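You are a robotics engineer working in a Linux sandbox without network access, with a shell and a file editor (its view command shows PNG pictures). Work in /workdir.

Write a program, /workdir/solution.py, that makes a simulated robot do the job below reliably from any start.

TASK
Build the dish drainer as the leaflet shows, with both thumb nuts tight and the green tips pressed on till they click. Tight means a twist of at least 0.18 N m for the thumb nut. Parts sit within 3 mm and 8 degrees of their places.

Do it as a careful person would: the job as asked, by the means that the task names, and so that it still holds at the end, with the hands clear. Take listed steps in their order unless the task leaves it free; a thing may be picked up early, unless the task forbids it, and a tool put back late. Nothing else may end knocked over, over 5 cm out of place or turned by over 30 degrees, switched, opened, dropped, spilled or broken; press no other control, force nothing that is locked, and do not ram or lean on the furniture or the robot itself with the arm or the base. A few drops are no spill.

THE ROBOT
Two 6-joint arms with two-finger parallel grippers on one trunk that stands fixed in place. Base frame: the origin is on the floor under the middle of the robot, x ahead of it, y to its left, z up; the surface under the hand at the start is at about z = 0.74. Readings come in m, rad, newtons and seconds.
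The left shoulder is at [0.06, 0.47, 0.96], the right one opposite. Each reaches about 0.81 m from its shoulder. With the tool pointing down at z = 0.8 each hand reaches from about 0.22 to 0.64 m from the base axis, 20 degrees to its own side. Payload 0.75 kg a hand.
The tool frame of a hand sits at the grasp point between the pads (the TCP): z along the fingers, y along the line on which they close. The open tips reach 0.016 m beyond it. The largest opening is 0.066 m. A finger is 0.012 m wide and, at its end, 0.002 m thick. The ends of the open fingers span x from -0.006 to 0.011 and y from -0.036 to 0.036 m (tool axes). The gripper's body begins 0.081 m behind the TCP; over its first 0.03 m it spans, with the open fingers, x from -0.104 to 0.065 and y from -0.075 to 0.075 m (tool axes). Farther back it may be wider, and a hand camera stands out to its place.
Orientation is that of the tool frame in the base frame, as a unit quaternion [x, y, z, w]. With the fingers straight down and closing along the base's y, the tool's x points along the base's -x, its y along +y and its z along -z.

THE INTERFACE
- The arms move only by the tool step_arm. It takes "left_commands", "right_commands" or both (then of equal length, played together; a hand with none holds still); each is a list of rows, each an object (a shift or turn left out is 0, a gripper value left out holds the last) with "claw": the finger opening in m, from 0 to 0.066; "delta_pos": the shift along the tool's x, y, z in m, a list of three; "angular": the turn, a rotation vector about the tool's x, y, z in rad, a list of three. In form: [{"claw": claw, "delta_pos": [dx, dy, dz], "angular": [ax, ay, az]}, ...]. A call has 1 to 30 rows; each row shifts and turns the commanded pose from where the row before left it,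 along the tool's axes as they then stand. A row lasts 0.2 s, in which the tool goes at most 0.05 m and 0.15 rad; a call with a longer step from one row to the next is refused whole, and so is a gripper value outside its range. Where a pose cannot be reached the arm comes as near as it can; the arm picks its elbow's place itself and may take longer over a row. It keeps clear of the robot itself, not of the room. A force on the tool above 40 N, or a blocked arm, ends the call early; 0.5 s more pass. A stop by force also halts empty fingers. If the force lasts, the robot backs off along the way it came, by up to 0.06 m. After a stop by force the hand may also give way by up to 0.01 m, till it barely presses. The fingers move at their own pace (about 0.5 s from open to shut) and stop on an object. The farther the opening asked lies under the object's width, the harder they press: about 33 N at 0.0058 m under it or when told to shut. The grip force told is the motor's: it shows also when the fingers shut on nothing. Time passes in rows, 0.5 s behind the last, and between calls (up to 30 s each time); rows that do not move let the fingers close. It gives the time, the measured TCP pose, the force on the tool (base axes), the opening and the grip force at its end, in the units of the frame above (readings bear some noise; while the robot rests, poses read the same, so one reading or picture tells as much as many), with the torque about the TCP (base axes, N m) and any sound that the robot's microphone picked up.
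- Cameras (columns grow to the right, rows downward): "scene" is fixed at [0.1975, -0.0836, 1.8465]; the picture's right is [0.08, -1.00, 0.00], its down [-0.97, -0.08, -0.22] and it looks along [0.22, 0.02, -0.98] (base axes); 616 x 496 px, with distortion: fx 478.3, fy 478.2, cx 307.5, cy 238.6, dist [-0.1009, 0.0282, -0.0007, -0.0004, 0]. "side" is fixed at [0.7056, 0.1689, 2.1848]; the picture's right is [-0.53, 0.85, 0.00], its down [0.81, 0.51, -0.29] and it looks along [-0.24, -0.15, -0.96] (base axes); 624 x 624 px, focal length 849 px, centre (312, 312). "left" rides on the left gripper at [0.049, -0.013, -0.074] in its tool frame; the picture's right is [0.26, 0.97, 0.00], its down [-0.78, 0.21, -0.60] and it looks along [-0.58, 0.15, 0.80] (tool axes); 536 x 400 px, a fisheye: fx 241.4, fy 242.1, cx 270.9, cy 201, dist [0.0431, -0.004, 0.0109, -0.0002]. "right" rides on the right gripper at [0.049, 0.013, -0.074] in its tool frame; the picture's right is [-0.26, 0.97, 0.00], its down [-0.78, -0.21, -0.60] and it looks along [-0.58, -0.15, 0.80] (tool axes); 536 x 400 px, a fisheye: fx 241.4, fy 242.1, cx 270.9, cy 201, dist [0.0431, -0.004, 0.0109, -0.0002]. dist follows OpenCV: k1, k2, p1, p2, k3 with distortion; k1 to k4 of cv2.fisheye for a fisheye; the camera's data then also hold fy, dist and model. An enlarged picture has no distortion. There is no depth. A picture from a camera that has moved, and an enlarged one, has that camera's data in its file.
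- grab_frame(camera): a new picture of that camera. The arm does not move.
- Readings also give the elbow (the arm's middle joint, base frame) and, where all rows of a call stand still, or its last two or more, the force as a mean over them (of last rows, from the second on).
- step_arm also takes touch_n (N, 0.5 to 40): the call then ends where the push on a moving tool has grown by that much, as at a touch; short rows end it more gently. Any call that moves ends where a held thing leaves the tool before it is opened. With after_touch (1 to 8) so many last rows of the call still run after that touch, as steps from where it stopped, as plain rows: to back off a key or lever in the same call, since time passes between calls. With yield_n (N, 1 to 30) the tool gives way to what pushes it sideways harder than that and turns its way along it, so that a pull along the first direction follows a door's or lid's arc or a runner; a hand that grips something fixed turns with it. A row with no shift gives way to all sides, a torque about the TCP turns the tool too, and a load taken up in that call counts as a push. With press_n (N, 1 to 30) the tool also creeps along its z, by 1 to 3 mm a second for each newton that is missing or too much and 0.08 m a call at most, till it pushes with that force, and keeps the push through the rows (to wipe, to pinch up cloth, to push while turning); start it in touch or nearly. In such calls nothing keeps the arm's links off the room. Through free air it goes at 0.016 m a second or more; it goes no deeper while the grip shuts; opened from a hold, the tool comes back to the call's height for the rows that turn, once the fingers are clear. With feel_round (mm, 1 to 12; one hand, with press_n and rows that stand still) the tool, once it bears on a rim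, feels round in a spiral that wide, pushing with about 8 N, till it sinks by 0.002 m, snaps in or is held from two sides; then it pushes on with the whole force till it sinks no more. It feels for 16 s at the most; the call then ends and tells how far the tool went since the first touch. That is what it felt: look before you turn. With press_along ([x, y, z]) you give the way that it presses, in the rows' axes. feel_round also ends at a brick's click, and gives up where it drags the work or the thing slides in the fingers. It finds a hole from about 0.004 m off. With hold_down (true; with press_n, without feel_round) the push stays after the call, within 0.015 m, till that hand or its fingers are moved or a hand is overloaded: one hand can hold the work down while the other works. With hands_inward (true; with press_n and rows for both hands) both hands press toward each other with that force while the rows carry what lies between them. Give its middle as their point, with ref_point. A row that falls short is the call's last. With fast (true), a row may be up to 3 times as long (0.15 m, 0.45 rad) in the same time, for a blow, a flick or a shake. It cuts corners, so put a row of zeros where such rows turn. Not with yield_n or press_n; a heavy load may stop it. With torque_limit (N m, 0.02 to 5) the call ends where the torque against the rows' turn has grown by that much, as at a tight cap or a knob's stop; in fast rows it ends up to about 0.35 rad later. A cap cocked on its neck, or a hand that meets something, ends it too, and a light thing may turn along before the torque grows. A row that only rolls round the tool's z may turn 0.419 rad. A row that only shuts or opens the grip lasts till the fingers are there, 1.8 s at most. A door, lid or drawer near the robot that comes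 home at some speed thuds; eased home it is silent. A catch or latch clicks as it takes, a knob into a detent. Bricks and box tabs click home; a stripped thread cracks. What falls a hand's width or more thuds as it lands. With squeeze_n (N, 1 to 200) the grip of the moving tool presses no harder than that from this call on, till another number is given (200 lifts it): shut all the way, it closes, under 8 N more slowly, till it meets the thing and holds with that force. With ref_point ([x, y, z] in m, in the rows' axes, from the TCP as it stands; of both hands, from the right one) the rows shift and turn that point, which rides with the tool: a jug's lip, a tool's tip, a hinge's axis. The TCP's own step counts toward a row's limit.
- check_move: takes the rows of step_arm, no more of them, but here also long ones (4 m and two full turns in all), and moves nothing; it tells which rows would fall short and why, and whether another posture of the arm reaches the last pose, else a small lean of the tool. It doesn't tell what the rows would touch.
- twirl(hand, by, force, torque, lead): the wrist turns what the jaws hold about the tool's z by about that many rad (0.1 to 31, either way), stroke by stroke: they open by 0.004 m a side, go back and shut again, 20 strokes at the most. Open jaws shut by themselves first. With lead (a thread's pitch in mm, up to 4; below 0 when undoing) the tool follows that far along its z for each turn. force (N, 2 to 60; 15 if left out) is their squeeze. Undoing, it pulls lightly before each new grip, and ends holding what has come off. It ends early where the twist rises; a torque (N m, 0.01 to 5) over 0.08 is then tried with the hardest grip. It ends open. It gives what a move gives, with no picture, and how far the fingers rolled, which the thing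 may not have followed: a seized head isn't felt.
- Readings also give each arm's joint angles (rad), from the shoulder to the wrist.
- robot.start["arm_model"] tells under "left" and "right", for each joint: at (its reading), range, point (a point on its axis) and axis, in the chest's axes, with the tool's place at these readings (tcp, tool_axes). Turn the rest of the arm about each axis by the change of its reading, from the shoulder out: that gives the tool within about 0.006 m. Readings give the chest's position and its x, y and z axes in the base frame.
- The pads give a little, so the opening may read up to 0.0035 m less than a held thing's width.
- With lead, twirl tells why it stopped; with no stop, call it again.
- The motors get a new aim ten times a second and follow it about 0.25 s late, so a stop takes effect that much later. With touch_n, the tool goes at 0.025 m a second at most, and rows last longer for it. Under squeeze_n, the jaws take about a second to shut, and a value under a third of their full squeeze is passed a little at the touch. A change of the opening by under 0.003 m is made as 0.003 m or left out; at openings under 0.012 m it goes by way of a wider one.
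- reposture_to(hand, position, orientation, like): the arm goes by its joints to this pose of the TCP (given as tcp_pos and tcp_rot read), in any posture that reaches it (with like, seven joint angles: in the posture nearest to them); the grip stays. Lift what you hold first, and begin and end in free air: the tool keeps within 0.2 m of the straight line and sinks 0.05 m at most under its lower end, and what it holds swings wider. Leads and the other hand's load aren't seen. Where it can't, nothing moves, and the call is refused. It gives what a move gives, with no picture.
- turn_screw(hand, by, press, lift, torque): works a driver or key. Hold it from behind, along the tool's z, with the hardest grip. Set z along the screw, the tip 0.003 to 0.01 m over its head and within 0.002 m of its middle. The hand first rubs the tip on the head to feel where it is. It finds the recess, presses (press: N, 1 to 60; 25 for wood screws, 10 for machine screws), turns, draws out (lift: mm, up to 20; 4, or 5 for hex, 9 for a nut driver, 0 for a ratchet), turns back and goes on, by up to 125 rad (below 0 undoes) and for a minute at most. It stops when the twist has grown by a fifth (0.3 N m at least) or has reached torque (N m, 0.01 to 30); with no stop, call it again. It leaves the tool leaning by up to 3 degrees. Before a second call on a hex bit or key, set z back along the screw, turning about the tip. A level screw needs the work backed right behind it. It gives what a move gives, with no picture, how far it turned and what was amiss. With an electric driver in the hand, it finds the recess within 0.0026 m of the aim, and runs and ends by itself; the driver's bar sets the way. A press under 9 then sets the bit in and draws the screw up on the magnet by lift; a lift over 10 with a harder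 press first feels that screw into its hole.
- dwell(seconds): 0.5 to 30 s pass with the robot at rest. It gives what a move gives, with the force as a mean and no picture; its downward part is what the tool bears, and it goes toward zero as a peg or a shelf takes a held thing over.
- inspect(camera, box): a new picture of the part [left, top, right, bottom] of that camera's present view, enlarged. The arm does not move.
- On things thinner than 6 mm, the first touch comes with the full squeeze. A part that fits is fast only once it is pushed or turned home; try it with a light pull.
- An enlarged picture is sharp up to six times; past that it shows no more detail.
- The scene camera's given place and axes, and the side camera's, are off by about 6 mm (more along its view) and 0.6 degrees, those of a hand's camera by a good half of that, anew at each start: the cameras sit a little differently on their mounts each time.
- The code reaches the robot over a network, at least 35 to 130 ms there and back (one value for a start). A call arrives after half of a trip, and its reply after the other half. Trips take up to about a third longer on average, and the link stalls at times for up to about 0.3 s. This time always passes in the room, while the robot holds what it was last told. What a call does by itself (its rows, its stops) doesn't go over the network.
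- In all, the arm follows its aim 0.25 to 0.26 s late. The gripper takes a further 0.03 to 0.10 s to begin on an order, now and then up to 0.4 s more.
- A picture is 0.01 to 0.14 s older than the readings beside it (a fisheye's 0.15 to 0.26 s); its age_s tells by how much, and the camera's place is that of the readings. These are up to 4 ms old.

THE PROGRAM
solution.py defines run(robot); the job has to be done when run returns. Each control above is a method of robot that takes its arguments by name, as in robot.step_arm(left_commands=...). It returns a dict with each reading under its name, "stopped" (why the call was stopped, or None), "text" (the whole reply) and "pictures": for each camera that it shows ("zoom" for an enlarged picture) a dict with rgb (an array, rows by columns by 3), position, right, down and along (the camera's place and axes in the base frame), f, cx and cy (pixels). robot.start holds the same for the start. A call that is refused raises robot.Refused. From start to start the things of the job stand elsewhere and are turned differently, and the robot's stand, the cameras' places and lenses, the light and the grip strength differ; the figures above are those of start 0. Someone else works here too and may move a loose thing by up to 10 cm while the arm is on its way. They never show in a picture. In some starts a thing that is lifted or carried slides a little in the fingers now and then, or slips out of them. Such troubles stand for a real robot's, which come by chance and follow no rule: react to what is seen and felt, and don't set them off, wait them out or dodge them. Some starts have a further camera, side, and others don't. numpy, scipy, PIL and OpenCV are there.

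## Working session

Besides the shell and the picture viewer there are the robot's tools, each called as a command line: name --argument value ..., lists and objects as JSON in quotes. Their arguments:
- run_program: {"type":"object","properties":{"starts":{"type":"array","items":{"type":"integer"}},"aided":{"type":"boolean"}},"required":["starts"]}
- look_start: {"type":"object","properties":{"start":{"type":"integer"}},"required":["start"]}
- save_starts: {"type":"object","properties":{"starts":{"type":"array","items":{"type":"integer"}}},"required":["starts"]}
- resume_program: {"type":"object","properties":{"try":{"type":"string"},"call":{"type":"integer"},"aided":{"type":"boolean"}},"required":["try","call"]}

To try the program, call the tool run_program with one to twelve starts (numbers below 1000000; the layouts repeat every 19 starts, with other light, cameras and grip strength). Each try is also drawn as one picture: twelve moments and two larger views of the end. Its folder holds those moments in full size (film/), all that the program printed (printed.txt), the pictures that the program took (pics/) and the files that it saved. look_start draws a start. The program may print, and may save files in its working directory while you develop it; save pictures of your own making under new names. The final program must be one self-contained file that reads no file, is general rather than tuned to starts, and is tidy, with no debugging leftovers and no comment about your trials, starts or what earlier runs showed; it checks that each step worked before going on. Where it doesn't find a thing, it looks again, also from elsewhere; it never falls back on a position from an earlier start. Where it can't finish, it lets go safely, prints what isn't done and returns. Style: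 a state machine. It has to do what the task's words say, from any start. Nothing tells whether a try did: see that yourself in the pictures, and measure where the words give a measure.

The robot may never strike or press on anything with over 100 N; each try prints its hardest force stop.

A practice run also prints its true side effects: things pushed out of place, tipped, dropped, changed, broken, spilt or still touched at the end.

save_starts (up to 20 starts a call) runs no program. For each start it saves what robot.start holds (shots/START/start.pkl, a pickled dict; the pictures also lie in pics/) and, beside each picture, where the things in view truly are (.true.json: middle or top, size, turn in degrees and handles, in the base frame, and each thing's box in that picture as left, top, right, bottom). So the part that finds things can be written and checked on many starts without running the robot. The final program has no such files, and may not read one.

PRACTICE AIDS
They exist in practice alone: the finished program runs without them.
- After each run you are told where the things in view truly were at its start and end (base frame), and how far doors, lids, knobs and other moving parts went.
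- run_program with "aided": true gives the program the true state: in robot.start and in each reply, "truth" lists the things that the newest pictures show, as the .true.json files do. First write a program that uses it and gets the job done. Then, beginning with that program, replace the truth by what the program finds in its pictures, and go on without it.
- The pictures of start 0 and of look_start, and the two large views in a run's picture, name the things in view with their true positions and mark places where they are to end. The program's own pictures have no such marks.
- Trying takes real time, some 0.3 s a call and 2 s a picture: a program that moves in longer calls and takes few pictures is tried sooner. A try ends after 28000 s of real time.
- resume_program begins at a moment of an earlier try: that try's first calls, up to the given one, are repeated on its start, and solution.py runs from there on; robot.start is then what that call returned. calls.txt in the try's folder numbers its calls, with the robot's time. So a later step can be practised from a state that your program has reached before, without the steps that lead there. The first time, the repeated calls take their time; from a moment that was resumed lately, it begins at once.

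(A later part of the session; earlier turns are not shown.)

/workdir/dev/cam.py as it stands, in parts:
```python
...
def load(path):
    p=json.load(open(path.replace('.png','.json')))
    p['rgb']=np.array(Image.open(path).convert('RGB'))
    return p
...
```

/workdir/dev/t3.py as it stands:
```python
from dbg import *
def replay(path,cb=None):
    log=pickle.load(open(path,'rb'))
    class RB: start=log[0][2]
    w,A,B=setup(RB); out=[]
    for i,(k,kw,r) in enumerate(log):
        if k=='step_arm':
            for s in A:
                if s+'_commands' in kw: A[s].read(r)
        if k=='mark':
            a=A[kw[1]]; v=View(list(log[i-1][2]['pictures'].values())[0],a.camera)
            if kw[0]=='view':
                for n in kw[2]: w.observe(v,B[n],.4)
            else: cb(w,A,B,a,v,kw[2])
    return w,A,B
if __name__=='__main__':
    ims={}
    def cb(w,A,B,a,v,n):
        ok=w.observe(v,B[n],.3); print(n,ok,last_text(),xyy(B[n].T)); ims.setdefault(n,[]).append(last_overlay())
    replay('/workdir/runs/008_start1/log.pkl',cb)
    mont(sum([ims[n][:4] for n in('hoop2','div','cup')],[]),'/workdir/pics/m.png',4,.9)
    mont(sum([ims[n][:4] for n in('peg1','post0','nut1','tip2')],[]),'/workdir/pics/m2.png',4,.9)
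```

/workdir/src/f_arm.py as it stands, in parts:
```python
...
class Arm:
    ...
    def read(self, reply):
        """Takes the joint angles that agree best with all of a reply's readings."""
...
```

```bash
cd /workdir; cat src/f_arm.py src/g_kinds.py
```

```text
# ---------------------------------------------------------------- the arms

class Setback(Exception):
    """A step did not work out."""


def box(x, y, z):
    return solid(list(itertools.product(x, y, z)))


# The hand in the tool's frame. PAD is where the toed-in fingers touch what they hold.
PAD = np.array([2.5, 0, 11]) * MM
FINGER = solid([(x, y, z) for z, xs, ys in ((16.3, (-2, 7.5), (0, 1.8)), (-30, (-19, 18), (5, 22)),
                                            (-55, (-25, 30), (7, 29)), (-81, (-20, 20), (7, 29)))
                for x in xs for y in ys])
PALM = (box((-35, 35), (-75, 75), (-115, -81)) + box((-35, 35), (-45, 45), (-230, -115))
        + box((-104, -35), (-25, 25), (-140, -81)) + Shape(skin=box((38, 66), (-24, 24), (-95, -66)).skin))


def make_hand(width):
    finger = FINGER.moved(pose((0, width / 2, 0)))
    return PALM + finger + finger.moved(np.diag([1., -1., 1., 1.]))


class Arm:
    """One arm: its readings, the errors in them, and its moves in true poses."""

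    OFFSET = np.array([1.5, 1.5, 2, 3, 2, 2]) * DEG       # how far a joint's reading may be off
    FLEX = np.array([0, 2, 5, 5, 8, 0]) * 1e-3            # ... and how much more for each N m
    PLAY = np.array([.5, .5, .7, 1.2, 1.2, 1.5]) * 1e-3   # ... and what changes as it moves
    GIVE = np.array([14, 2.5, 2, 10.5, 7, 60]) * 1e-3     # how far a joint yields to each N m
    FRICTION = np.array([3, 5.3, 4, 2, 3, 3]) * 1e-3      # how far a moving joint trails its aim
    DRAG = np.array([0, 1.1, .5, 0, 0, 0]) * 1e-3         # ... and how much more for each N m

    def __init__(self, robot, world, side):
        self.robot, self.world, self.side, self.parent = robot, world, side, None
        self.sign = 1 if side == 'left' else -1
        self.shoulder = np.array([.06, .47 * self.sign, .96])
        self.errors = np.zeros((3, 6))
        world.add(self, np.r_[self.OFFSET, self.FLEX, self.PLAY])
        self.q, self.bias, self.claw = None, np.zeros(6), .066
        self.read(robot.start)
        self.adopt()
        picture = robot.start['pictures'][side]
        self.lens = View(picture, None)
        mount = inv(self.forward(self.q)) @ camera_pose(picture)
        self.camera = world.add(Body(side, None, self, mount), spreads(3.5, .4))

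    def forward(self, q):
        return chain(self.shoulder, q)[0]

    def read(self, reply):
        """Takes the joint angles that agree best with all of a reply's readings."""
        value = {key: np.array(reply[f'{self.side}_{key}'], float)
                 for key in ('joint angles', 'tcp_pos', 'tcp_rot', 'elbow', 'width', 'grip_force', 'wrist_force')}
        q = value['joint angles'][[0, 1, 3, 4, 5, 6]] * [-self.sign, 1, 1, -self.sign, 1, -self.sign]
        T, _, points = chain(self.shoulder, q)
        told = pose(value['tcp_pos'], Rotation.from_quat(value['tcp_rot']).as_matrix())
        J = np.vstack([np.eye(6), joint_twists(self.shoulder, q, T[:3, 3]),
                       joint_twists(self.shoulder, q, points[2])[:3] * (np.arange(6) < 2)])
        misfit = np.r_[np.zeros(6), twist_between(T, told, T[:3, 3]), value['elbow'] - points[2]]
        noise = np.repeat([6e-4, 1e-4, 7e-4, 2e-4], [6, 3, 3, 3])
        q = q + np.linalg.lstsq(J / noise[:, None], misfit / noise, rcond=None)[0]
        if self.q is not None:
            self.renew_play(np.exp(-np.maximum(np.abs(q - self.q) - .002, 0).sum() / .6))
        self.q, self.torques = q, gravity_torques(self.shoulder, q)
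        self.width, self.grip, self.force = float(value['width']), float(value['grip_force']), value['wrist_force']
        self.shape = make_hand(self.width)
        return reply

    def renew_play(self, kept):
        """The part of the reading error that no model explains changes as the arm moves."""
        slot = self.world.slots[self]
        play = slice(slot.stop - 6, slot.stop)
        self.errors[2] *= kept
        self.world.P[play] *= kept
        self.world.P[:, play] *= kept
        self.world.P[play, play] += np.diag(self.PLAY ** 2 * (1 - kept ** 2))

    def error(self, torques):
        return self.errors[0] + self.errors[1] * torques + self.errors[2]

    def joints(self):
        return self.q + self.error(self.torques)

    def pose(self):
        return self.forward(self.joints())

    def correct(self, change):
        self.errors += change.reshape(3, 6)

    def twists(self, about):
        J = joint_twists(self.shoulder, self.joints(), about)
        return np.hstack([J, J * self.torques, J])

    def reading_for(self, T, near=None):
        """The joint readings at which the tool truly is at T, or None if it cannot get there."""
        q = solve_joints(self.shoulder, T, self.q if near is None else near)
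        if q is None:
            return None
        q = q - self.error(gravity_torques(self.shoulder, q))
        return q if np.all((q > JOINT_LOW) & (q < JOINT_HIGH)) else None

    def aim_for(self, q):
        """The command under which the arm hangs at these joint readings."""
        return q - self.GIVE * gravity_torques(self.shoulder, q) + self.bias

    def adopt(self):
        """Assumes that the command has been set back to where the arm is."""
        self.target, self.aim, self.synced = self.q, self.q, False

    def sync(self):
        """Makes the command known again, by giving it outright. For free air only."""
        aim = self.aim_for(self.q)
        T = self.forward(aim)
        self.read(self.robot.reposture_to(hand=self.side, position=T[:3, 3].tolist(),
                                          orientation=Rotation.from_matrix(T[:3, :3]).as_quat().tolist()))
        self.target, self.aim, self.synced = self.q, aim, True

    def sweep(self, start, goal, pace):
        """Joint angles from start to goal, spaced within a row's limits."""
        poses = [self.forward(q) for q in np.linspace(start, goal, 7)]
        steps = [twist_between(A, B, A[:3, 3]) for A, B in zip(poses, poses[1:])]
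        count = 6 * max(max(norm(s[:3]) / pace, norm(s[3:]) / .14) for s in steps)
        return list(np.linspace(start, goal, int(count) + 2)[1:])

    def send(self, aims, **options):
        """Takes the command through these joint angles."""
        path = [self.aim]
        for aim in aims:
            path += self.sweep(path[-1], aim, .047)
        steps = [inv(self.forward(a)) @ self.forward(b) for a, b in zip(path, path[1:])]
        rows = [{'claw': self.claw, 'delta_pos': T[:3, 3].tolist(), 'angular': rotvec(T[:3, :3]).tolist()}
                for T in steps]
        self.aim = path[-1]
        return self.play(rows, **options)

    def play(self, rows, **options):
        for first in range(0, len(rows), 30):
            reply = self.read(self.robot.step_arm(**{f'{self.side}_commands': rows[first:first + 30]}, **options))
            if reply['stopped']:
                self.adopt()
                break
        return reply

    def follow(self, path, pushes=None, rest=2):
        """Moves through joint readings, each joint led by its friction; pushes are a force and its point for each."""
        aims, lead = [], np.zeros(6)
        for k, q in enumerate(path):
            lead = np.clip(lead + (q - self.target) / .003, -1, 1)
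            load = np.zeros(6) if pushes is None else joint_twists(self.shoulder, q, pushes[k][1])[:3].T @ pushes[k][0]
            trail = lead * (self.FRICTION + self.DRAG * np.abs(gravity_torques(self.shoulder, q)))
            aims.append(self.aim_for(q) + self.GIVE * load + trail)
            self.target = q
        reply = self.send(aims + aims[-1:] * rest + [aims[-1] - trail * (pushes is None)])
        if pushes is None and self.synced and np.abs(self.target - self.q).max() < .02:
            self.bias += .12 * (self.target - self.q)
        return reply

    def path(self, poses):
        """The joint readings for a run of poses, or None if one is out of reach."""
        path = [self.q]
        for T in poses:
            path.append(self.reading_for(T, path[-1]))
            if path[-1] is None:
                return None
        return path[1:]

    def raised(self, T, height):
        """T lifted to at least this height, and drawn in as far as it then has to be."""
        inward = unit((self.shoulder - T[:3, 3]) * [1, 1, 0])
        poses = (pose(UP * max(height - T[2, 3], 0) + inward * k * 5 * MM) @ T for k in range(40))
        return next((P for P in poses if self.reading_for(P) is not None), T)

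    def travel(self, T, margin=12 * MM, pace=.035):
        """Goes to T: up, across and down, no higher than it takes to stay clear of everything."""
        if not self.synced:
            self.slide(self.raised(self.pose(), self.pose()[2, 3] + .03))
            self.sync()
        start, held = self.pose(), self.world.children(self)
        movers = [(make_hand(max(self.width, self.claw)), np.eye(4))] + [(body.shape, body.T) for body in held]
        for height in np.arange(min(start[2, 3], T[2, 3]), 1.15, .02):
            A, B = self.raised(start, height), self.raised(T, height)
            up, down = self.path(line(start, A, .02)), self.path([B] + line(B, T, .02))
            if up is None or down is None:
                continue
            across = self.sweep(up[-1], down[0], pace)
            tools = (self.forward(q + self.error(self.torques)) for q in across[::-1] + up[-1:])
            if all(self.world.clearance([(shape, tool @ P) for shape, P in movers], [self, *held]) > margin
                   for tool in tools):
                self.target = self.q
                return self.follow(up + across + down[1:])
        raise Setback(f'the {self.side} hand found no free way')

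    def slide(self, T, pace=.015, **options):
        """Moves the tool straight to T."""
        path, self.target = self.path(line(self.pose(), T, pace)), self.q
        if path is None:
            raise Setback(f'a pose lies beyond the {self.side} hand')
        return self.follow(path, **options)

    def settle(self, T, point, within, tries=6):
        """Steers a point that rides with the tool to where it would be with the tool at T."""
        goal = self.reading_for(T)
        weights = np.array([1, 1, .5, .1, .1, .15]) / within
        for _ in range(tries):
            J = weights[:, None] * joint_twists(self.shoulder, self.q, point)
            miss = J @ (goal - self.q)
            if norm(miss) < 1:
                return True
            choices = [np.array(c, bool) for c in itertools.product((0, 1), repeat=6)][1:]
            steps = [np.linalg.lstsq(J * c, miss, rcond=None)[0] for c in choices]
            step = min(steps, key=lambda s: norm(miss - J @ s) ** 2 + norm(.0025 * norm(J.T) * (np.abs(s) > 1e-6)) ** 2)
            self.target, wanted = self.q, self.q + step
            self.follow([wanted])
        return False

    def roll(self, angle, pace, **options):
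        """Turns the last joint alone to this angle. Tells whether a stop ended the turn early."""
        count = int(abs(angle - self.aim[5]) / pace) + 1
        rows = [{'claw': self.claw, 'angular': [0, 0, (angle - self.aim[5]) / count]}] * count
        self.aim = np.r_[self.aim[:5], angle]
        return self.play(rows, **options)['stopped']

    def relax(self):
        """Takes back whatever push the command bears."""
        self.target = self.q
        self.send([self.aim_for(self.q)] * 2)

    def viewpoint(self, point, distance, R):
        """The pose at which the tool, turned to R, has a point straight before its camera."""
        return pose(point - R @ at(self.camera.T, UP * distance), R)

    def set_claw(self, width, **options):
        self.claw = width
        return self.send([self.aim] * 3, **options)

    def look(self, points=None, margin=1.3):
        """A new view from the hand's camera, enlarged on these points of the room if any are given."""
        if points is None:
            return View(self.robot.grab_frame(camera=self.side)['pictures'][self.side], self.camera)
        uv = self.lens.pixels(at(inv(self.camera.pose()), points))
        half = np.clip(np.ptp(uv, axis=0).max() * margin / 2 + 8, 45, 190)
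        middle = np.clip((uv.min(0) + uv.max(0)) / 2, half, self.lens.size - half)
        box = np.r_[middle - half, middle + half].astype(int).tolist()
        return View(self.robot.inspect(camera=self.side, box=box)['pictures']['zoom'], self.camera)


# ---------------------------------------------------------------- how each kind of part is handled

def above(T, height):
    return pose(UP * height) @ T


def facing(tilt, yaw):
    """The tool pointing down, leant forward by the tilt and then turned by the yaw (degrees)."""
    return Rz(yaw * DEG) @ Ry(-tilt * DEG) @ DOWN


ROUND, SQUARE, ALONG, ACROSS = range(0, 360, 15), (0, 90, 180, 270), (0, 180), (90, 270)


class Kind:
    """A kind of part: where the fingers take it, the turns that leave it the same, and how it goes in (mm, degrees)."""

    def __init__(self, name, shape, width, grips, yaws, depth, lean=(0, 0), tilts=range(0, 41, 5), pad=PAD):
        self.name, self.shape, self.width, self.depth, self.lean = name, shape, width * MM, depth, lean
        self.swing = np.ptp(shape.skin, axis=0).max() / (80 * MM)
        self.turns = [pose(R=Rz((yaw - yaws[0]) * DEG)) for yaw in yaws]
        self.grasps = [(tilt / 20 + k / 4, mm(*grip, facing(tilt, yaw)) @ pose(-pad))
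                       for k, grip in enumerate(grips) for yaw in yaws for tilt in tilts]


POSTS = Kind('post', POST, 14, [(0, 0, z) for z in (70, 85, 100, 115)], SQUARE, 18, (5, 10), range(0, 71, 5))
RAILS = Kind('rail', RAIL, 24, [(x, 0, 6) for x in (30, -30, 45, -45)], ALONG, 21)
NUTS = Kind('thumb nut', NUT, 28, [(0, 0, 11)], ROUND, 9, tilts=[0], pad=PAD * [.4, 1, 1])
CUPS = Kind('cup', CUP, 55.8, [(0, 0, 68)], ALONG, 18, (2, 4))
DIVIDERS = Kind('divider', DIVIDER, 12, [(0, 0, 94)], ACROSS, 75, tilts=[30])
DIVIDER_PLATES = Kind('divider', DIVIDER, 4, [(0, 0, 58)], ACROSS, 75, tilts=[62])
HOOPS = Kind('hoop', HOOP, 12, [(0, 0, 88)], ACROSS, 18, (0, 12))
PEGS = Kind('peg', PEG, 14, [(0, 0, z) for z in (55, 70, 85)], ROUND, 18, (0, 11))
TIPS = Kind('tip', TIP, 19.2, [(0, 0, 11)], ROUND, 12)


class Part(Body):
    """A part with its seat in the frame of what holds it there, and the hand that puts it in."""

    def __init__(self, kind, parent, T, holder, seat, side):
        super().__init__(kind.name, kind.shape, parent, T)
        self.kind, self.holder, self.seat, self.side, self.fitted = kind, holder, seat, side, False

    def outline(self):
        """What lies deep in a hand is in its shadow, and does not count."""
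        if isinstance(self.parent, Arm):
            return self.shape.showing(at(self.T, self.shape.edges[:, :3])[:, 2] > -5 * MM)
        return self.shape

    def goal(self):
        return self.holder.pose() @ self.seat


def make_parts(base, left, right):
    """All parts in the leaflet's order, each at its usual place on its tray."""
    turned, middle = Rz(np.pi / 2), np.mean(list(POST_HOLES.values()), 0)
    posts = [Part(POSTS, right, mm(29.6, y, -15), base, mm(*hole, -18), 'right')
             for y, hole in zip((40, 100), POST_HOLES.values())]
    rail = Part(RAILS, right, mm(89.5, 0, 8, turned), base, mm(*middle, 107), 'right')
    nuts = [Part(NUTS, right, mm(31, y), post, mm(z=137), side) for y, post, side in zip((-100, -35), posts, POST_HOLES)]
    cup = Part(CUPS, left, mm(-55, 80), base, mm(*POCKET, -18), 'right')
    divider = Part(DIVIDERS, left, mm(59.5, 79.5, -15, turned), cup, mm(z=5), 'right')
    hoops = [Part(HOOPS, left, mm(86 - 44 * k, -60, -15), base, mm(*place, -18), 'left')
             for k, place in enumerate(HOOP_PLACES)]
    pegs = [Part(PEGS, right, mm(-85.4, 91 - 62 * k, -15), base, mm(*hole, -18), 'right')
            for k, hole in enumerate(PEG_HOLES)]
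    tips = [Part(TIPS, right, mm(-28.5, 69 - 58 * k), peg, mm(z=100), 'right') for k, peg in enumerate(pegs)]
    return [*posts, rail, *nuts, cup, divider, *hoops, *pegs, *tips]


def strain(arm, T):
    """How awkward a tool pose is for an arm: infinite where it cannot work."""
    q = arm.reading_for(T, np.array([0, 0, 1.5, 0, 1.2, 0]))
    stretch = norm(T[:3, 3] + .015 * UP - T[:3, 2] * HAND - arm.shoulder)
    if q is None or stretch > .596:
        return np.inf
    return max(stretch - .565, 0) / .025 + .25 * q[5] ** 2 + .1 * q[3] ** 2 + 3 * max(.5 - q[4], 0)


def plan_grasp(arm, part, goal, kind):
    """The best way to hold a part from where it is to a goal: the tool in its frame and its pose there, or None."""
    start, options = part.pose(), []
    hand = make_hand(min(kind.width + 10 * MM, .066))
    for cost, grasp in kind.grasps:
        cost += strain(arm, start @ grasp)
        if cost < np.inf:
            options += [(cost + strain(arm, goal @ turn @ grasp), grasp, goal @ turn) for turn in kind.turns]
    best = np.inf, None
    for cost, grasp, end in sorted(options, key=lambda option: option[0])[:150]:
        if cost >= best[0]:
            break
        room = min(arm.world.clearance([(hand, T @ grasp)], [*arm.world.arms, part, part.parent, part.holder]) for T in (start, end))
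        cost += max(8 - room / MM, 0) / 2
        if room > 0 and cost < best[0]:
            best = cost, (grasp, end)
    return best[1]


class Mouth:
    """Moves a held part about the place where it enters its seat.

    Steps are (x, y, z) in mm and leans toward x and y in degrees. x points away from the
    shoulder, y to one side along the line on which the fingers close, z up.
    """

    def __init__(self, arm, part, side=1):
        self.arm, self.part, self.side = arm, part, side

    def entry(self):
        return above(self.part.goal(), self.part.kind.depth * MM)

    def axes(self):
        entry = self.entry()
        y = unit((entry @ inv(self.part.T))[:3, 1] * [1, 1, 0])
        x = np.cross(y, UP)
        return np.array([x * np.sign(x @ (entry[:3, 3] - self.arm.shoulder)), y * self.side, UP])

    def tool(self, x=0, y=0, z=0, lean_x=0, lean_y=0):
        axes, entry = self.axes(), self.entry()
        twist = np.r_[[x, y, z] @ axes * MM, np.cross(UP, [lean_x, lean_y, 0] @ axes) * DEG]
        return twisted(entry, twist, entry[:3, 3]) @ inv(self.part.T)

    def offset(self):
        return self.axes() @ (self.part.pose() - self.entry())[:3, 3] / MM

    def room(self, *step):
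        """The gap that hand and part keep at a step; none if the hand cannot get there."""
        T = self.tool(*step)
        if self.arm.reading_for(T) is None:
            return -1
        movers = [(self.arm.shape, T), (self.part.shape, T @ self.part.T)]
        return self.arm.world.clearance(movers, [self.arm, self.part, self.part.holder])

    def push(self, start, *stages):
        """Goes from a step through stages, each a count of rows, a step and the force to bear with by then."""
        here, steps = np.r_[start, 0, 0, 0], []
        for count, step, force in stages:
            steps += list(np.linspace(here, np.r_[step, force], count + 1)[1:])
            here = steps[-1]
        path, self.arm.target = self.arm.path([self.tool(*step[:5]) for step in steps]), self.arm.q
        if path is None:
            raise Setback(f'the seat of the {self.part.name} lies beyond the hand')
        return self.arm.follow(path, [(step[5:] @ self.axes(), self.entry()[:3, 3]) for step in steps])
```

```bash
cd /workdir; cat src/h_job.py; cat dev/o.sh dev/ov.py
```

```text
# ---------------------------------------------------------------- the job

STROKE = 2.6


def planar(shift, turn):
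    return spreads((shift, shift, 0), (0, 0, turn))


class Job:
    """The state machine. Each state is a method that returns the next one."""

    def __init__(self, robot):
        self.robot, self.world = robot, World()
        self.arms = {side: Arm(robot, self.world, side) for side in ('left', 'right')}
        self.world.arms = list(self.arms.values())
        self.scene = self.world.add(Body('scene', None, None, camera_pose(robot.start['pictures']['scene'])),
                                    spreads((6, 6, 9), .6))
        self.world.add(Body('table', box((150, 900), (-800, 800), (700, 740)), None, np.eye(4)), np.zeros(6))
        self.base, self.trays, self.parts, self.part = None, {}, [], None

    # ---- seeing

    def see(self, arm, body, slacks=(None,), zoom=False, need=.6, view=None, riders=()):
        """Looks for a body with a hand's camera, allowing for ever more change."""
        view = view or arm.look(at(body.pose(), body.shape.edges[:, :3]) if zoom else None)
        return any(self.world.observe(view, body, need, slack, riders=riders) for slack in slacks)

    def see_board(self, arm, board, view=None):
        slacks = [None] + [(planar(*s), None) for s in ((3, 1), (12, 4), (50, 12))]
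        return self.see(arm, board, slacks, need=.65, view=view, riders=self.world.children(board))

    def see_held(self, arm, part, view=None):
        """Finds how a part lies between the fingers, where it may have slid or swung."""
        grip = arm.pose() @ pose(PAD)
        slacks = [(spreads((s, .1, s), (.3, 1.5 * s * part.kind.swing, .3)), grip) for s in (.6, 4)]
        return self.see(arm, part, slacks, zoom=True, need=.6, view=view)

    # ---- moving

    def park(self, arm):
        arm.travel(pose((.31, .45 * arm.sign, 1.03), DOWN))

    def hand(self, side):
        """This arm, with the other one out of its way."""
        for arm in self.arms.values():
            if arm.side != side and arm.pose()[1, 3] * arm.sign < .3:
                self.park(arm)
        return self.arms[side]

    def pick(self, arm, part, grasp, kind):
        """Takes a part up, with the tool at this pose in the part's frame."""
        note('grasp', grasp[:3, 3] / MM, np.arccos(-grasp[2, 2]) / DEG)
        arm.claw = min(kind.width + 14 * MM, .066)
        top = kind.shape.skin[:, 2].max() - grasp[2, 3]
        arm.travel(above(part.pose() @ grasp, top + .03))
        if not self.see(arm, part, [None, (planar(4, 4),)], zoom=True):
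            raise Setback(f'the {part.name} is not where it was')
        arm.slide(above(part.pose() @ grasp, .01))
        arm.slide(part.pose() @ grasp, .005)
        note('at', twist_between(part.pose() @ grasp, arm.pose(), arm.pose()[:3, 3]) * [1e3, 1e3, 1e3, 57, 57, 57])
        arm.set_claw(0)
        note('width', arm.width / MM, arm.grip, arm.force)
        if abs(arm.width - kind.width + 1.5 * MM) > 2.5 * MM:
            raise Setback(f'the fingers missed the {part.name}')
        giver = part.parent
        self.world.attach(part, arm)
        if giver in self.world.arms:
            giver.set_claw(.026)
            giver.slide(pose(unit(giver.pose()[:3, 2] * [-1, -1, 0]) * .07) @ giver.pose(), .01)
            self.park(giver)
        else:
            arm.slide(above(arm.pose(), .035), .007)
        self.world.loosen(part, spreads((.7, 1.5, .7), (kind.swing, kind.swing, 2)), arm.pose() @ pose(PAD))
        if not self.see_held(arm, part):
            raise Setback(f'the {part.name} is not between the fingers')
        note('held', twist_between(inv(grasp), part.T, PAD) * [1e3, 1e3, 1e3, 57, 57, 57], arm.width / MM)

    # ---- states

    def survey(self):
        """Finds the base and the trays from above, then lets each hand's camera learn its arm's errors."""
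        view = View(self.robot.start['pictures']['scene'], self.scene)

        def board(name, shape, y, z):
            body = Body(name, shape, None, mm(450, y, z, Rz(-np.pi / 2)))
            return self.world.add(body, spreads((60, 60, .3), (.02, .02, 7)))

        self.base = board('base', BASE, 0, 765)
        self.world.observe(view, self.base, need=.3)
        self.trays = {side: board('tray', TRAY, self.base.T[1, 3] / MM + 320 * arm.sign, 760)
                      for side, arm in self.arms.items()}
        self.parts = [self.world.add(part, spreads((1.5, 1.5, .2), (1, 1, 2))) for part in make_parts(self.base, *self.trays.values())]
        for tray in self.trays.values():
            self.world.observe(view, tray, need=.3, riders=self.world.children(tray))
        self.world.loosen(self.base, planar(4, .5))
        for arm in self.arms.values():
            arm.sync()
        for side, tray in self.trays.items():
            arm = self.hand(side)
            for x, y, distance, tilt, yaw in ((20, 60, 200, 25, -30), (0, 100, 170, 0, 50),
                                              (0, 80, 170, 15, -80), (0, 30, 150, 35, -45)):
                R = facing(tilt, yaw * arm.sign)
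                T = pose(self.base.T[:3, 3] + np.array([x, y * arm.sign, 0]) * MM - R[:, 2] * distance * MM, R)
                arm.travel(arm.raised(T, 0))
                self.see_board(arm, self.base)
            arm.travel(arm.raised(arm.viewpoint(tray.T[:3, 3], .32, facing(-5, 0)), 0))
            self.see_board(arm, tray)
        self.home = self.base.pose()
        return self.draw_base

    def work_pose(self):
        """The pose of the base, clear of the trays, at which both nuts lie within an upright hand's reach."""
        start = self.base.pose()
        border = BASE.edges[norm(BASE.edges[:, :2] / [.17, .11]) > .99, :3]
        border = border[np.abs(border[:, :2] / [.17, .11]).max(1) > .95]

        def room(T):
            return min((np.abs(at(inv(tray.pose()) @ T, border)[:, :2]) - [.115, .135]).max(1).min()
                       for tray in self.trays.values())

        def beyond(T, side, place, reach):
            return max(norm((at(T, np.r_[place, 0] * MM) - self.arms[side].shoulder)[:2]) - reach, 0)

        def cost(T):
            shift = twist_between(start, T, start[:3, 3])
            return (10 * sum(beyond(T, side, hole, .558) for side, hole in POST_HOLES.items())
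                    + 2 * beyond(T, 'left', HOOP_PLACES[0], .56) + np.abs(shift) @ [1, .3, 0, 0, 0, .05])

        poses = [pose((x, start[1, 3] + y, start[2, 3]), Rz(yaw * DEG)) for x in np.arange(.35, .46, .01)
                 for y in np.arange(-.05, .051, .005) for yaw in range(-104, -80, 2)]
        now = room(start) - 2 * MM
        return next((T for T in sorted(poses, key=cost)
                     if all(room(blend(start, T, s)) > min(now + .01 * s, .015) for s in (1, .75, .5, .25))), start)

    def shift_base(self, goal):
        """Takes the base by two of its peg holes and slides it over the table."""
        arm = self.hand('right')
        grasp = mm(*np.mean(PEG_HOLES[::2], 0), -5, facing(0, 180)) @ mm(-2.5, 0, -16.3)
        arm.claw = .0635
        arm.travel(above(self.base.pose() @ grasp, .04))
        for attempt in range(5):
            if not self.see_board(arm, self.base):
                raise Setback('the base is not to be seen')
            T = self.base.pose() @ grasp
            arm.slide(above(T, .009), .008)
            arm.settle(above(T, .009), at(T, PAD), 1.2 * MM, 3)
            arm.slide(above(T, -.002), .003)
            note('pins', twist_between(T, arm.pose(), T[:3, 3])[:3] / MM, arm.force)
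            if arm.pose()[2, 3] < T[2, 3] + 2 * MM:
                break
            arm.slide(above(T, .03))
        else:
            raise Setback('the fingers did not get into the holes of the base')
        arm.set_claw(0, squeeze_n=20)
        note('width', arm.width, arm.grip)
        self.world.attach(self.base, arm)
        start, end = arm.pose(), goal @ inv(self.base.T)
        end[2, 3] = start[2, 3]
        way = twist_between(start, end, start[:3, 3]) * [1, 1, 0, 0, 0, .15]
        for _ in range(40):
            left = twist_between(arm.pose(), end, start[:3, 3]) * [1, 1, 0, 0, 0, .15]
            note('left', left / MM, arm.force, arm.width, (arm.aim - arm.q) * 1e3)
            if norm(left) < 4 * MM:
                break
            share = np.clip(1 - left @ way / (way @ way) + .015 / norm(way), 0, 1)
            aim = arm.aim + .8 * (arm.path([blend(start, end, share)])[0] - arm.q)
            arm.send([(arm.aim + aim) / 2, aim])
        arm.relax()
        self.world.attach(self.base, None)
        T = self.base.pose()
        self.world.put(self.base, None, pose((*T[:2, 3], goal[2, 3]), Rz(yaw_of(T))), spreads((4, 4, .3), (.02, .02, 2)))
        arm.set_claw(.0635, squeeze_n=200)
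        arm.slide(above(arm.pose(), .04), .006)
        if not self.see_board(arm, self.base):
            raise Setback('the base is not to be seen')
        note('base', twist_between(goal, self.base.pose(), goal[:3, 3]) * [1e3, 1e3, 1e3, 57, 57, 57])

    def draw_base(self):
        self.shift_base(self.work_pose())
        return self.choose

    def choose(self):
        self.part = next((part for part in self.parts if not part.fitted), None)
        if self.part and self.part.kind is PEGS and self.home is not None:
            self.shift_base(self.home)
            self.home = None
        return self.fetch if self.part else None

    def fetch(self):
        part = self.part
        plan = plan_grasp(self.arms[part.side], part, part.goal(), part.kind)
        if not plan:
            return self.hold_out if part.kind is DIVIDERS else self.pass_over
        self.pick(self.arms[part.side] if part.parent in self.world.arms else self.hand(part.side), part, plan[0], part.kind)
        part.seat = inv(part.holder.pose()) @ plan[1]
        return self.start_nut if part.kind is NUTS else self.lean_in if any(part.kind.lean) else self.lower_in

    def bring(self, goal, kind):
        """Has the hand that does not fit the part take it to a goal. Returns that hand and the goal as it is met."""
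        part = self.part
        arm = self.hand('left' if part.side == 'right' else 'right')
        plan = plan_grasp(arm, part, goal, kind)
        if not plan:
            raise Setback(f'no hand has a way to hold the {part.name}')
        self.pick(arm, part, plan[0], kind)
        arm.travel(above(plan[1], .02) @ inv(part.T))
        return arm, plan[1]

    def hold_out(self):
        """Has the other hand hold the divider out by its plate, since it cannot stand."""
        self.bring(mm(310, 10, 820), DIVIDER_PLATES)
        return self.fetch

    def pass_over(self):
        """Has the other hand stand a part on the base, where both hands reach it."""
        part = self.part
        spot = min((self.base.pose() @ mm(u, -40) for u in range(-100, 100, 5)), key=lambda T: abs(T[1, 3]))
        arm, spot = self.bring(spot, part.kind)
        spot, view = inv(self.base.pose()) @ spot, arm.look()
        self.see_board(arm, self.base, view)
        self.see_held(arm, part, view)
        arm.slide(above(self.base.pose() @ spot, -.002) @ inv(part.T), .003)
        note('set', twist_between(spot, inv(self.base.pose()) @ part.pose(), spot[:3, 3]) * [1e3, 1e3, 1e3, 57, 57, 57])
        self.release(arm, part, self.base, spot, spreads((2, 2, .2), (.2, .2, 3)))
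        return self.fetch

    def release(self, arm, part, parent, T, spread):
        """Lets a part go, which then lies at T on a parent, and lifts the hand clear of it."""
        arm.relax()
        self.world.put(part, parent, T, spread)
        arm.set_claw(min(part.kind.width + 16 * MM, .066), squeeze_n=200)
        arm.slide(arm.raised(arm.pose(), at(part.pose(), part.shape.skin)[:, 2].max() + .03), .008)

    def start_nut(self):
        """Sets a nut on its stud, with the wrist wound back for the first stroke."""
        arm, nut = self.arms[self.part.side], self.part
        mouth = Mouth(arm, nut)
        arm.travel(mouth.tool(0, 24, 15))
        view = arm.look()
        self.see_board(arm, self.base, view)
        self.see(arm, nut.holder, [(spreads(.1, (1, 1, .5)),)], zoom=True)
        note('post', twist_between(nut.holder.seat, nut.holder.T, nut.holder.seat[:3, 3]) * [1e3, 1e3, 1e3, 57, 57, 57])
        arm.slide(mouth.tool(0, 0, 12))
        nut.seat = nut.seat @ pose(R=Rz(arm.q[5] + STROKE))
        arm.roll(-STROKE, .4)
        for attempt in range(6):
            x, y = self.world.rng.normal(size=2) * .5 * attempt
            arm.slide(mouth.tool(x, y, 6), .005)
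            self.see_held(arm, nut)
            mouth.push((x, y, 6, 0, 0), (6, (x, y, -5, 0, 0), (0, 0, -1)))
            note('on', mouth.offset())
            if mouth.offset()[2] < -2.2:
                return self.turn_nut
        raise Setback('the thumb nut did not find its stud')

    def turn_nut(self):
        """Runs a nut down stroke by stroke, then tightens it slowly."""
        arm, nut = self.arms[self.part.side], self.part
        for stroke in range(12):
            height = (nut.pose() - nut.goal())[2, 3]
            stopped = arm.roll(STROKE, .3 if height > 3 * MM else .12, torque_limit=.14)
            note('stroke', height / MM, (nut.pose() - nut.goal())[:3, 3] / MM, arm.q[5], arm.width / MM, stopped)
            if stopped:
                stopped = arm.roll(min(arm.q[5] + 1, 2.95), .035, torque_limit=.28)
                note('tight', (nut.pose() - nut.goal())[:3, 3] / MM, arm.q[5], arm.width / MM, stopped)
                if stopped:
                    return self.let_go
            arm.relax()
            self.world.put(nut, nut.holder, mm(z=(inv(nut.holder.pose()) @ nut.pose())[2, 3] / MM), spreads((2, 2, .7), (1, 1, 1)))
            arm.set_claw(.046)
            arm.roll(-STROKE, .4)
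            self.see(arm, nut, zoom=True, need=.5)
            T = pose(nut.pose()[:3, 3] + 11 * MM * UP, Rz(yaw_of(arm.pose())) @ Rx(np.pi)) @ pose(-PAD * [.6, 1, 1])
            note('regrip', nut.T[:3, 3] / MM, twist_between(T, arm.pose(), T[:3, 3])[:3] / MM)
            arm.slide(T, .003)
            arm.set_claw(0)
            self.world.attach(nut, arm)
            arm.slide(above(arm.pose(), -.002), .003)
        raise Setback('the thumb nut does not get tight')

    def sight(self, mouth, board):
        """Measures, in one enlarged picture, where the foot of a held part is and where its seat is."""
        arm, part = mouth.arm, mouth.part
        foot = part.shape.skin[part.shape.skin[:, 2] < 25 * MM]
        view = arm.look(np.vstack([at(mouth.entry(), foot), at(part.pose(), foot)]))
        if board:
            self.world.observe(view, self.base, .7, (planar(.5, .1),))
        self.see_held(arm, part, view)

    def lean_in(self):
        """Leans a part, dips its low edge into the hole, draws it to the wall and sets it upright."""
        arm, part = self.arms[self.part.side], self.part
        lean = part.kind.lean
        mouths = sorted((Mouth(arm, part, side) for side in (1, -1)),
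                        key=lambda mouth: -min(mouth.room(0, 5, 0, *lean), .012))
        mouth = mouths[0]
        arm.travel(mouth.tool(-4, 14, 18))
        if not self.see_board(arm, self.base):
            raise Setback('the base is not to be seen')
        for attempt in range(12):
            self.sight(mouth, True)
            x = self.world.rng.normal(-.6, .15 * min(attempt, 4))
            short = (x - .12 * lean[0], -2)
            arm.slide(mouth.tool(*short, 7, *lean), .005)
            self.sight(mouth, False)
            note('hover', mouth.offset())
            mouth.push((*short, 7, *lean), (4, (*short, -1.2, *lean), (0, 0, 0)), (2, (*short, -1.4, *lean), (0, 0, -1.5)))
            note('down', mouth.offset())
            mouth.push((*short, -1.4, *lean), (5, (x + .4, .3, -2.2, *lean), (0, 2.5, -1.5)), (1, (x + .4, .3, -2.2, *lean), (0, 2.5, -1.5)))
            note('drag', mouth.offset())
            mouth.push((x + .4, .3, -2.2, *lean), (4, (0, 0, -3.5, 0, 0), (0, 1, -3)), (3, (0, 0, -7, 0, 0), (0, 0, -3)))
            self.sight(mouth, False)
            note('right', mouth.offset(), attempt)
            if mouth.offset()[2] < -4:
                return self.push_home
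            arm.relax()
            arm.slide(above(arm.pose(), .012), .004)
            arm.slide(mouth.tool(-4, 14, 18), .007)
        raise Setback(f'the {part.name} did not find its hole')

    def lower_in(self):
        """Lowers a part straight into its seat, until all of its foot has passed the mouth."""
        arm, part = self.arms[self.part.side], self.part
        mouth, foot = Mouth(arm, part), part.shape.skin[part.shape.skin[:, 2] < MM]
        arm.travel(mouth.tool(0, 22, 18))
        self.see_board(arm, self.base)
        if part.holder is not self.base:
            self.see(arm, part.holder, [(spreads(.3, (.7, .7, .5)),)], zoom=True)
        for attempt in range(12):
            x, y = self.world.rng.normal(size=2) * .2 * min(attempt, 5)
            arm.slide(mouth.tool(x, y, 7), .005)
            self.see_held(arm, part)
            note('hover', mouth.offset(), twist_between(mouth.entry(), part.pose(), UP)[3:] / DEG)
            mouth.push((x, y, 7, 0, 0), (6, (x, y, -6, 0, 0), (0, 0, 0)))
            self.see_held(arm, part)
            note('down', mouth.offset(), twist_between(mouth.entry(), part.pose(), UP)[3:] / DEG, attempt)
            if at(inv(mouth.entry()) @ part.pose(), foot)[:, 2].max() < -2 * MM:
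                return self.push_home
            arm.slide(above(arm.pose(), .012), .004)
        raise Setback(f'the {part.name} did not find its seat')

    def push_home(self):
        """Pushes a part down in short steps, harder where it sticks, until it sits."""
        arm, part = self.arms[self.part.side], self.part
        mouth, force = Mouth(arm, part), 3
        while force < (28 if part.kind is TIPS else 12):
            before = mouth.offset()[2]
            mouth.push((0, 0, before, 0, 0), (4, (0, 0, max(before - 9, -part.kind.depth), 0, 0), (0, 0, -force)))
            self.see_held(arm, part)
            note('home', force, mouth.offset(), arm.force)
            if mouth.offset()[2] > before - 1:
                if mouth.offset()[2] < 2 - part.kind.depth and part.kind is not TIPS:
                    return self.let_go
                force += 4
        return self.let_go

    def let_go(self):
        arm, part = self.arms[self.part.side], self.part
        self.release(arm, part, part.holder, part.seat, spreads((.6, .6, 2), (1, 1, 1)))
        self.see_board(arm, self.base)
        self.see(arm, part, zoom=True)
        note('seated', twist_between(part.seat, part.T, part.seat[:3, 3]) * [1e3, 1e3, 1e3, 57, 57, 57])
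        part.fitted = True
        return self.choose


def note(*words):
    pass
#!/bin/bash
# o.sh RUN [from-pattern] : condensed log
f=/workdir/runs/$1/out.txt
sed -n "/${2:-call}/,\$p" $f | grep -v -e " left \[" | grep -v -E "see .* OK sh (0.[89]|1.0)" | sed 's/  */ /g; s/\[ /[/g' | cut -c1-${3:-130}
import sys,cv2; sys.path.insert(0,'/workdir/dev'); from mont import mont
run=sys.argv[1]; ims=[cv2.imread('/workdir/runs/%s/ov/%03d.jpg'%(run,int(k)))[...,::-1].copy() for k in sys.argv[2:]]
mont(ims,'/workdir/pics/m.png',min(4,len(ims)),.7 if len(ims)>3 else .9)
```

```bash
cd /workdir; ls runs; tail -25 runs/027_start0/out.txt | cut -c1-200; python3 dev/ov.py 027_start0 65 66
```

```text
002_start0
003_start0
004_start0
005_start0
005_start1
005_start3
006_start0
007_start1
007_start3
008_start1
008_start4
009_start1
009_start4
010_start1
011_start1
012_start1
012_start3
013_start1
014_start1
014_start3
014_start4
015_start1
016_start0
017_start0
017_start3
018_start0
019_start0
019_start1
020_start0
021_start0
021_start3
022_start0
023_start0
024_start0
025_start0
026_start0
027_start0
1086   see 062 r peg OK sh 0.70 n 16 d [ 0. -0.  0.] [ 0.4 -0.1 -0.1]
1086 home 7 [  0.71  -0.55 -16.01] [-1.3 -2.7 11.7]
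1086 == call 656 let_go peg
1092   see 063 r base OK sh 0.78 n 380 d [-0.8 -0.1  0.1] [ 0.  -0.1 -0.1]
1092   see 064 r peg OK sh 0.75 n 64 d [0.4 0.6 0.7] [0.  0.2 0.1]
1092 seated [-0.9   0.37 -0.19 -0.13  0.14  0.07]
1092 == call 661 choose peg
1092 == call 661 fetch tip
1092 grasp [-0.4   1.48 22.18] 5
1097   see 065 r tip NO sh 0.41 n 49 d [ 0.6 -0.5 -0.7] [ 1.9 -0.2 -0.3]
1097   see 066 r tip NO sh 0.39 n 49 d [ 0.7 -0.5 -0.6] [ 1.9  1.1 -0.3]
1097 Traceback (most recent call last):
  File "/workdir/dev/dbg.py", line 125, in guard
    try: f()
         ~^^
  File "/workdir/dev/dbg.py", line 122, in go
    state=s.job.step(state) if hasattr(s.job,'step') else state()
                                                          ~~~~~^^
  File "/workdir/dev/lib.py", line 1218, in fetch
    self.pick(self.arms[part.side] if part.parent in self.world.arms else self.hand(part.side), part, plan[0], part.kind)
    ~~~~~~~~~^^^^^^^^^^^^^^^^^^^^^^^^^^^^^^^^^^^^^^^^^^^^^^^^^^^^^^^^^^^^^^^^^^^^^^^^^^^^^^^^^^^^^^^^^^^^^^^^^^^^^^^^^^^^
  File "/workdir/dev/lib.py", line 1081, in pick
    raise Setback(f'the {part.name} is not where it was')
lib.Setback: the tip is not where it was
```

View /workdir/pics/m.png

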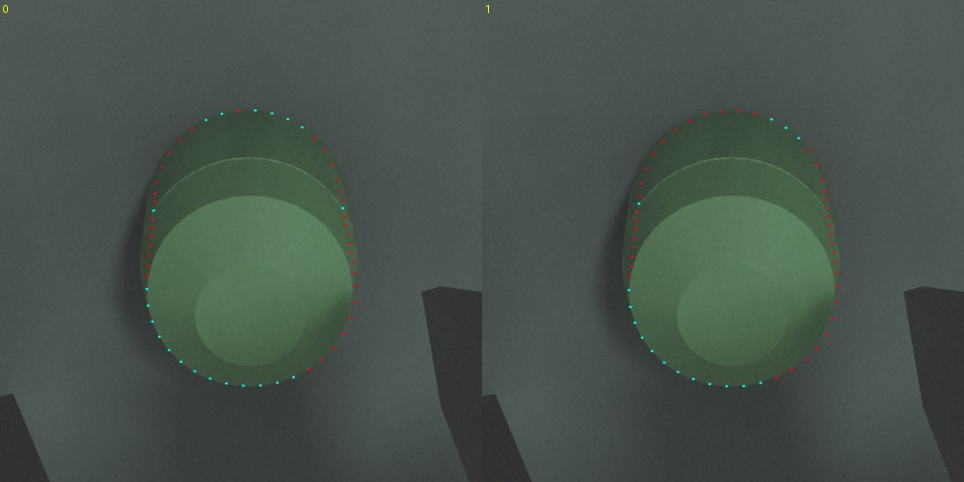

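```bash
cd /workdir; ls runs/027_start0/pics | tail -5; ls runs/027_start0/snap | tail -3; cat dev/dims.py | head -60; python3 - <<'E'
import json,glob
f=sorted(glob.glob('/workdir/runs/027_start0/pics/*zoom*.json'))[-1]; print(f,open(f).read())
E
grep -l '"tip' shots/0/pics/*.true.json; python3 -c "
import json
for t in json.load(open('shots/0/pics/000_scene.true.json')):
    print(t)
" | cut -c1-250 | grep -i tip
```

```text
722_right.png
723_zoom.json
723_zoom.png
725_zoom.json
725_zoom.png
0650.pkl
0656.pkl
0661.pkl
from t3 import *
import inspect as ins
from scipy.spatial import cKDTree
def fitdims(make,views,Ts,prior,its=(9,7,5,4,3,3,2.5),free=None):
    # views: list of (view, camera pose, hulls, group); Ts: pose per group
    par={k:float(p.default) for k,p in ins.signature(make).parameters.items()}; keys=[k for k in par if free is None or k in free]; p0=dict(par)
    Ts=list(Ts); X=np.zeros(6*len(Ts)+3*len(views)); nk=len(keys)
    for reach in its:
        sh=make(**par); pert=[make(**{**par,k:par[k]+.1}) for k in keys]; Js=[];ds=[];ws=[]
        for i,(v,C,H,g) in enumerate(views):
            T=pose(X[6*len(Ts)+3*i:][:3]*1e-3)@inv(C)@Ts[g]; o=Outline(v,sh,T,H)
            if len(o.uv)<5: continue
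            d,cl=o.offsets(reach); J=np.zeros((len(d),nk+len(X)))
            for j,s2 in enumerate(pert):
                o2=Outline(v,s2,T,H); dist,ix=cKDTree(np.c_[o2.uv,o2.normal*30,o2.points*3000]).query(np.c_[o.uv,o.normal*30,o.points*3000])
                J[:,j]=np.clip(((o2.uv[ix]-o.uv)*unit(o.normal+o2.normal[ix])).sum(1),-1,1)/.1*(dist<15)
            Jt=o.jacobian(T[:3,3]); J[:,nk+6*g:nk+6*g+6]=Jt@np.kron(np.diag([MM,DEG]),T[:3,:3]); J[:,nk+6*len(Ts)+3*i:][:,:3]=Jt[:,:3]*MM
            Js.append(J);ds.append(d);ws.append(cl*o.weight)
        J,d,w0=np.vstack(Js),np.concatenate(ds),np.concatenate(ws); x=np.zeros(J.shape[1])
        pr=1/np.r_[[2.]*nk,np.tile(prior,len(Ts)),[.4]*(3*len(views))]**2; cur=np.r_[[par[k]-p0[k] for k in keys],X]
        for k in range(5):
            w=w0/(1+((d-J@x)/max(reach*.5*.8**k,.7))**2)**2; Hs=J.T@(J*w[:,None])+np.diag(pr)
            x=np.linalg.solve(Hs,J.T@(w*d)-pr*cur)
        for j,k in enumerate(keys): par[k]+=x[j]
        for k in('bevel',):
            if k in par: par[k]=max(par[k],.2)
        X+=x[nk:]
        for g in range(len(Ts)): Ts[g]=Ts[g]@pose(x[nk+6*g:][:3]*MM,rot(x[nk+6*g+3:][:3]*DEG))
    sd=np.sqrt(np.diag(np.linalg.inv(Hs)))
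    print(make.__name__,' '.join('%s=%.2f(%.2f)'%(k,par[k],sd[j]) for j,k in enumerate(keys)),'inl %.2f'%((np.abs(d-J@x)<1)@w0/w0.sum()))
    sh=make(**par)
    return [overlay(canvas(v),v,sh,pose(X[6*len(Ts)+3*i:][:3]*1e-3)@inv(C)@Ts[g],H) for i,(v,C,H,g) in enumerate(views)],Ts
if __name__=='__main__':
    V={};TT={};TR={}
    for g,st in enumerate((1,4)):
        def cb(w,A,B,a,v,n):
            V.setdefault(n,[]).append((v,inv(B[n].parent.pose())@a.camera.pose(),w.hiding(B[n],a.camera),g)); TT[n]=B[n].T
        replay(f'/workdir/runs/008_start{st}/log.pkl',cb)
    ims=[]
    for n,mk in dict(hoop2=make_hoop,div=make_divider,cup=make_cup,peg1=make_peg,post0=make_post,nut1=make_nut,tip2=make_tip,rail=make_rail).items():
        T=TT[n]@(mm(R=Ry(-1.9*DEG)) if n=='div' else np.eye(4))
        im,Ts=fitdims(mk,V[n],[T]*2,[2,2,.05]+([1.5,1.5,1] if n in('div','hoop2','post0','peg1') else [.05,.05,1])); ims+=[i[60:-60,90:-90] for i in im[2:4]]; print('    ',*[xyy(T) for T in Ts])
    mont(ims,'/workdir/pics/m.png',6,.9)
/workdir/runs/027_start0/pics/725_zoom.json {"position": [0.4664, -0.3025, 0.8843], "right": [-0.0036, 0.9983, 0.0578], "down": [0.7559, -0.0352, 0.6536], "along": [0.6546, 0.0461, -0.7546], "f": 1297.6, "cx": 279.1, "cy": 680.9, "age_s": 0.19}
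```

```bash
cd /workdir; python3 - <<'E'
import cv2,numpy as np
im=cv2.imread('runs/027_start0/pics/725_zoom.png'); print(im.shape)
im=np.clip(im.astype(float)*1.9,0,255).astype(np.uint8)[90:470,110:450]
cv2.imwrite('pics/m.png',cv2.resize(im,None,fx=2.4,fy=2.4,interpolation=cv2.INTER_CUBIC))
E
ls start0/pics; grep -c . start0/pics/*.json; python3 - <<'E'
import json,glob
for f in glob.glob('/workdir/shots/0/pics/*.true.json'):
    d=json.load(open(f))
    L=d if isinstance(d,list) else d.get('things',d)
    for t in L:
        if 'tip' in str(t): print(f[-20:],t)
E
```

```text
(536, 536, 3)
000_left.json
000_left.png
000_right.json
000_right.png
000_scene.json
000_scene.png
000_side.json
000_side.png
start0/pics/000_left.json:1
start0/pics/000_right.json:1
start0/pics/000_scene.json:1
start0/pics/000_side.json:1
s/000_side.true.json {'name': 'peg tip', 'centre': [0.346, -0.303, 0.771], 'size': [0.021, 0.021, 0.023], 'yaw': -88.0, 'tilt': 0, 'foot_top_z': [0.76, 0.783], 'box': [191, 238, 204, 252]}
/000_scene.true.json {'name': 'peg tip', 'centre': [0.346, -0.303, 0.771], 'size': [0.021, 0.021, 0.023], 'yaw': -88.0, 'tilt': 0, 'foot_top_z': [0.76, 0.783], 'box': [403, 281, 413, 291]}
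/000_right.true.json {'name': 'peg tip', 'centre': [0.346, -0.303, 0.771], 'size': [0.021, 0.021, 0.023], 'yaw': -88.0, 'tilt': 0, 'foot_top_z': [0.76, 0.783], 'box': [306, -36, 331, -11]}
s/000_left.true.json {'name': 'peg tip', 'centre': [0.346, -0.303, 0.771], 'size': [0.021, 0.021, 0.023], 'yaw': -88.0, 'tilt': 0, 'foot_top_z': [0.76, 0.783], 'box': [35, 39, 62, 66]}
```

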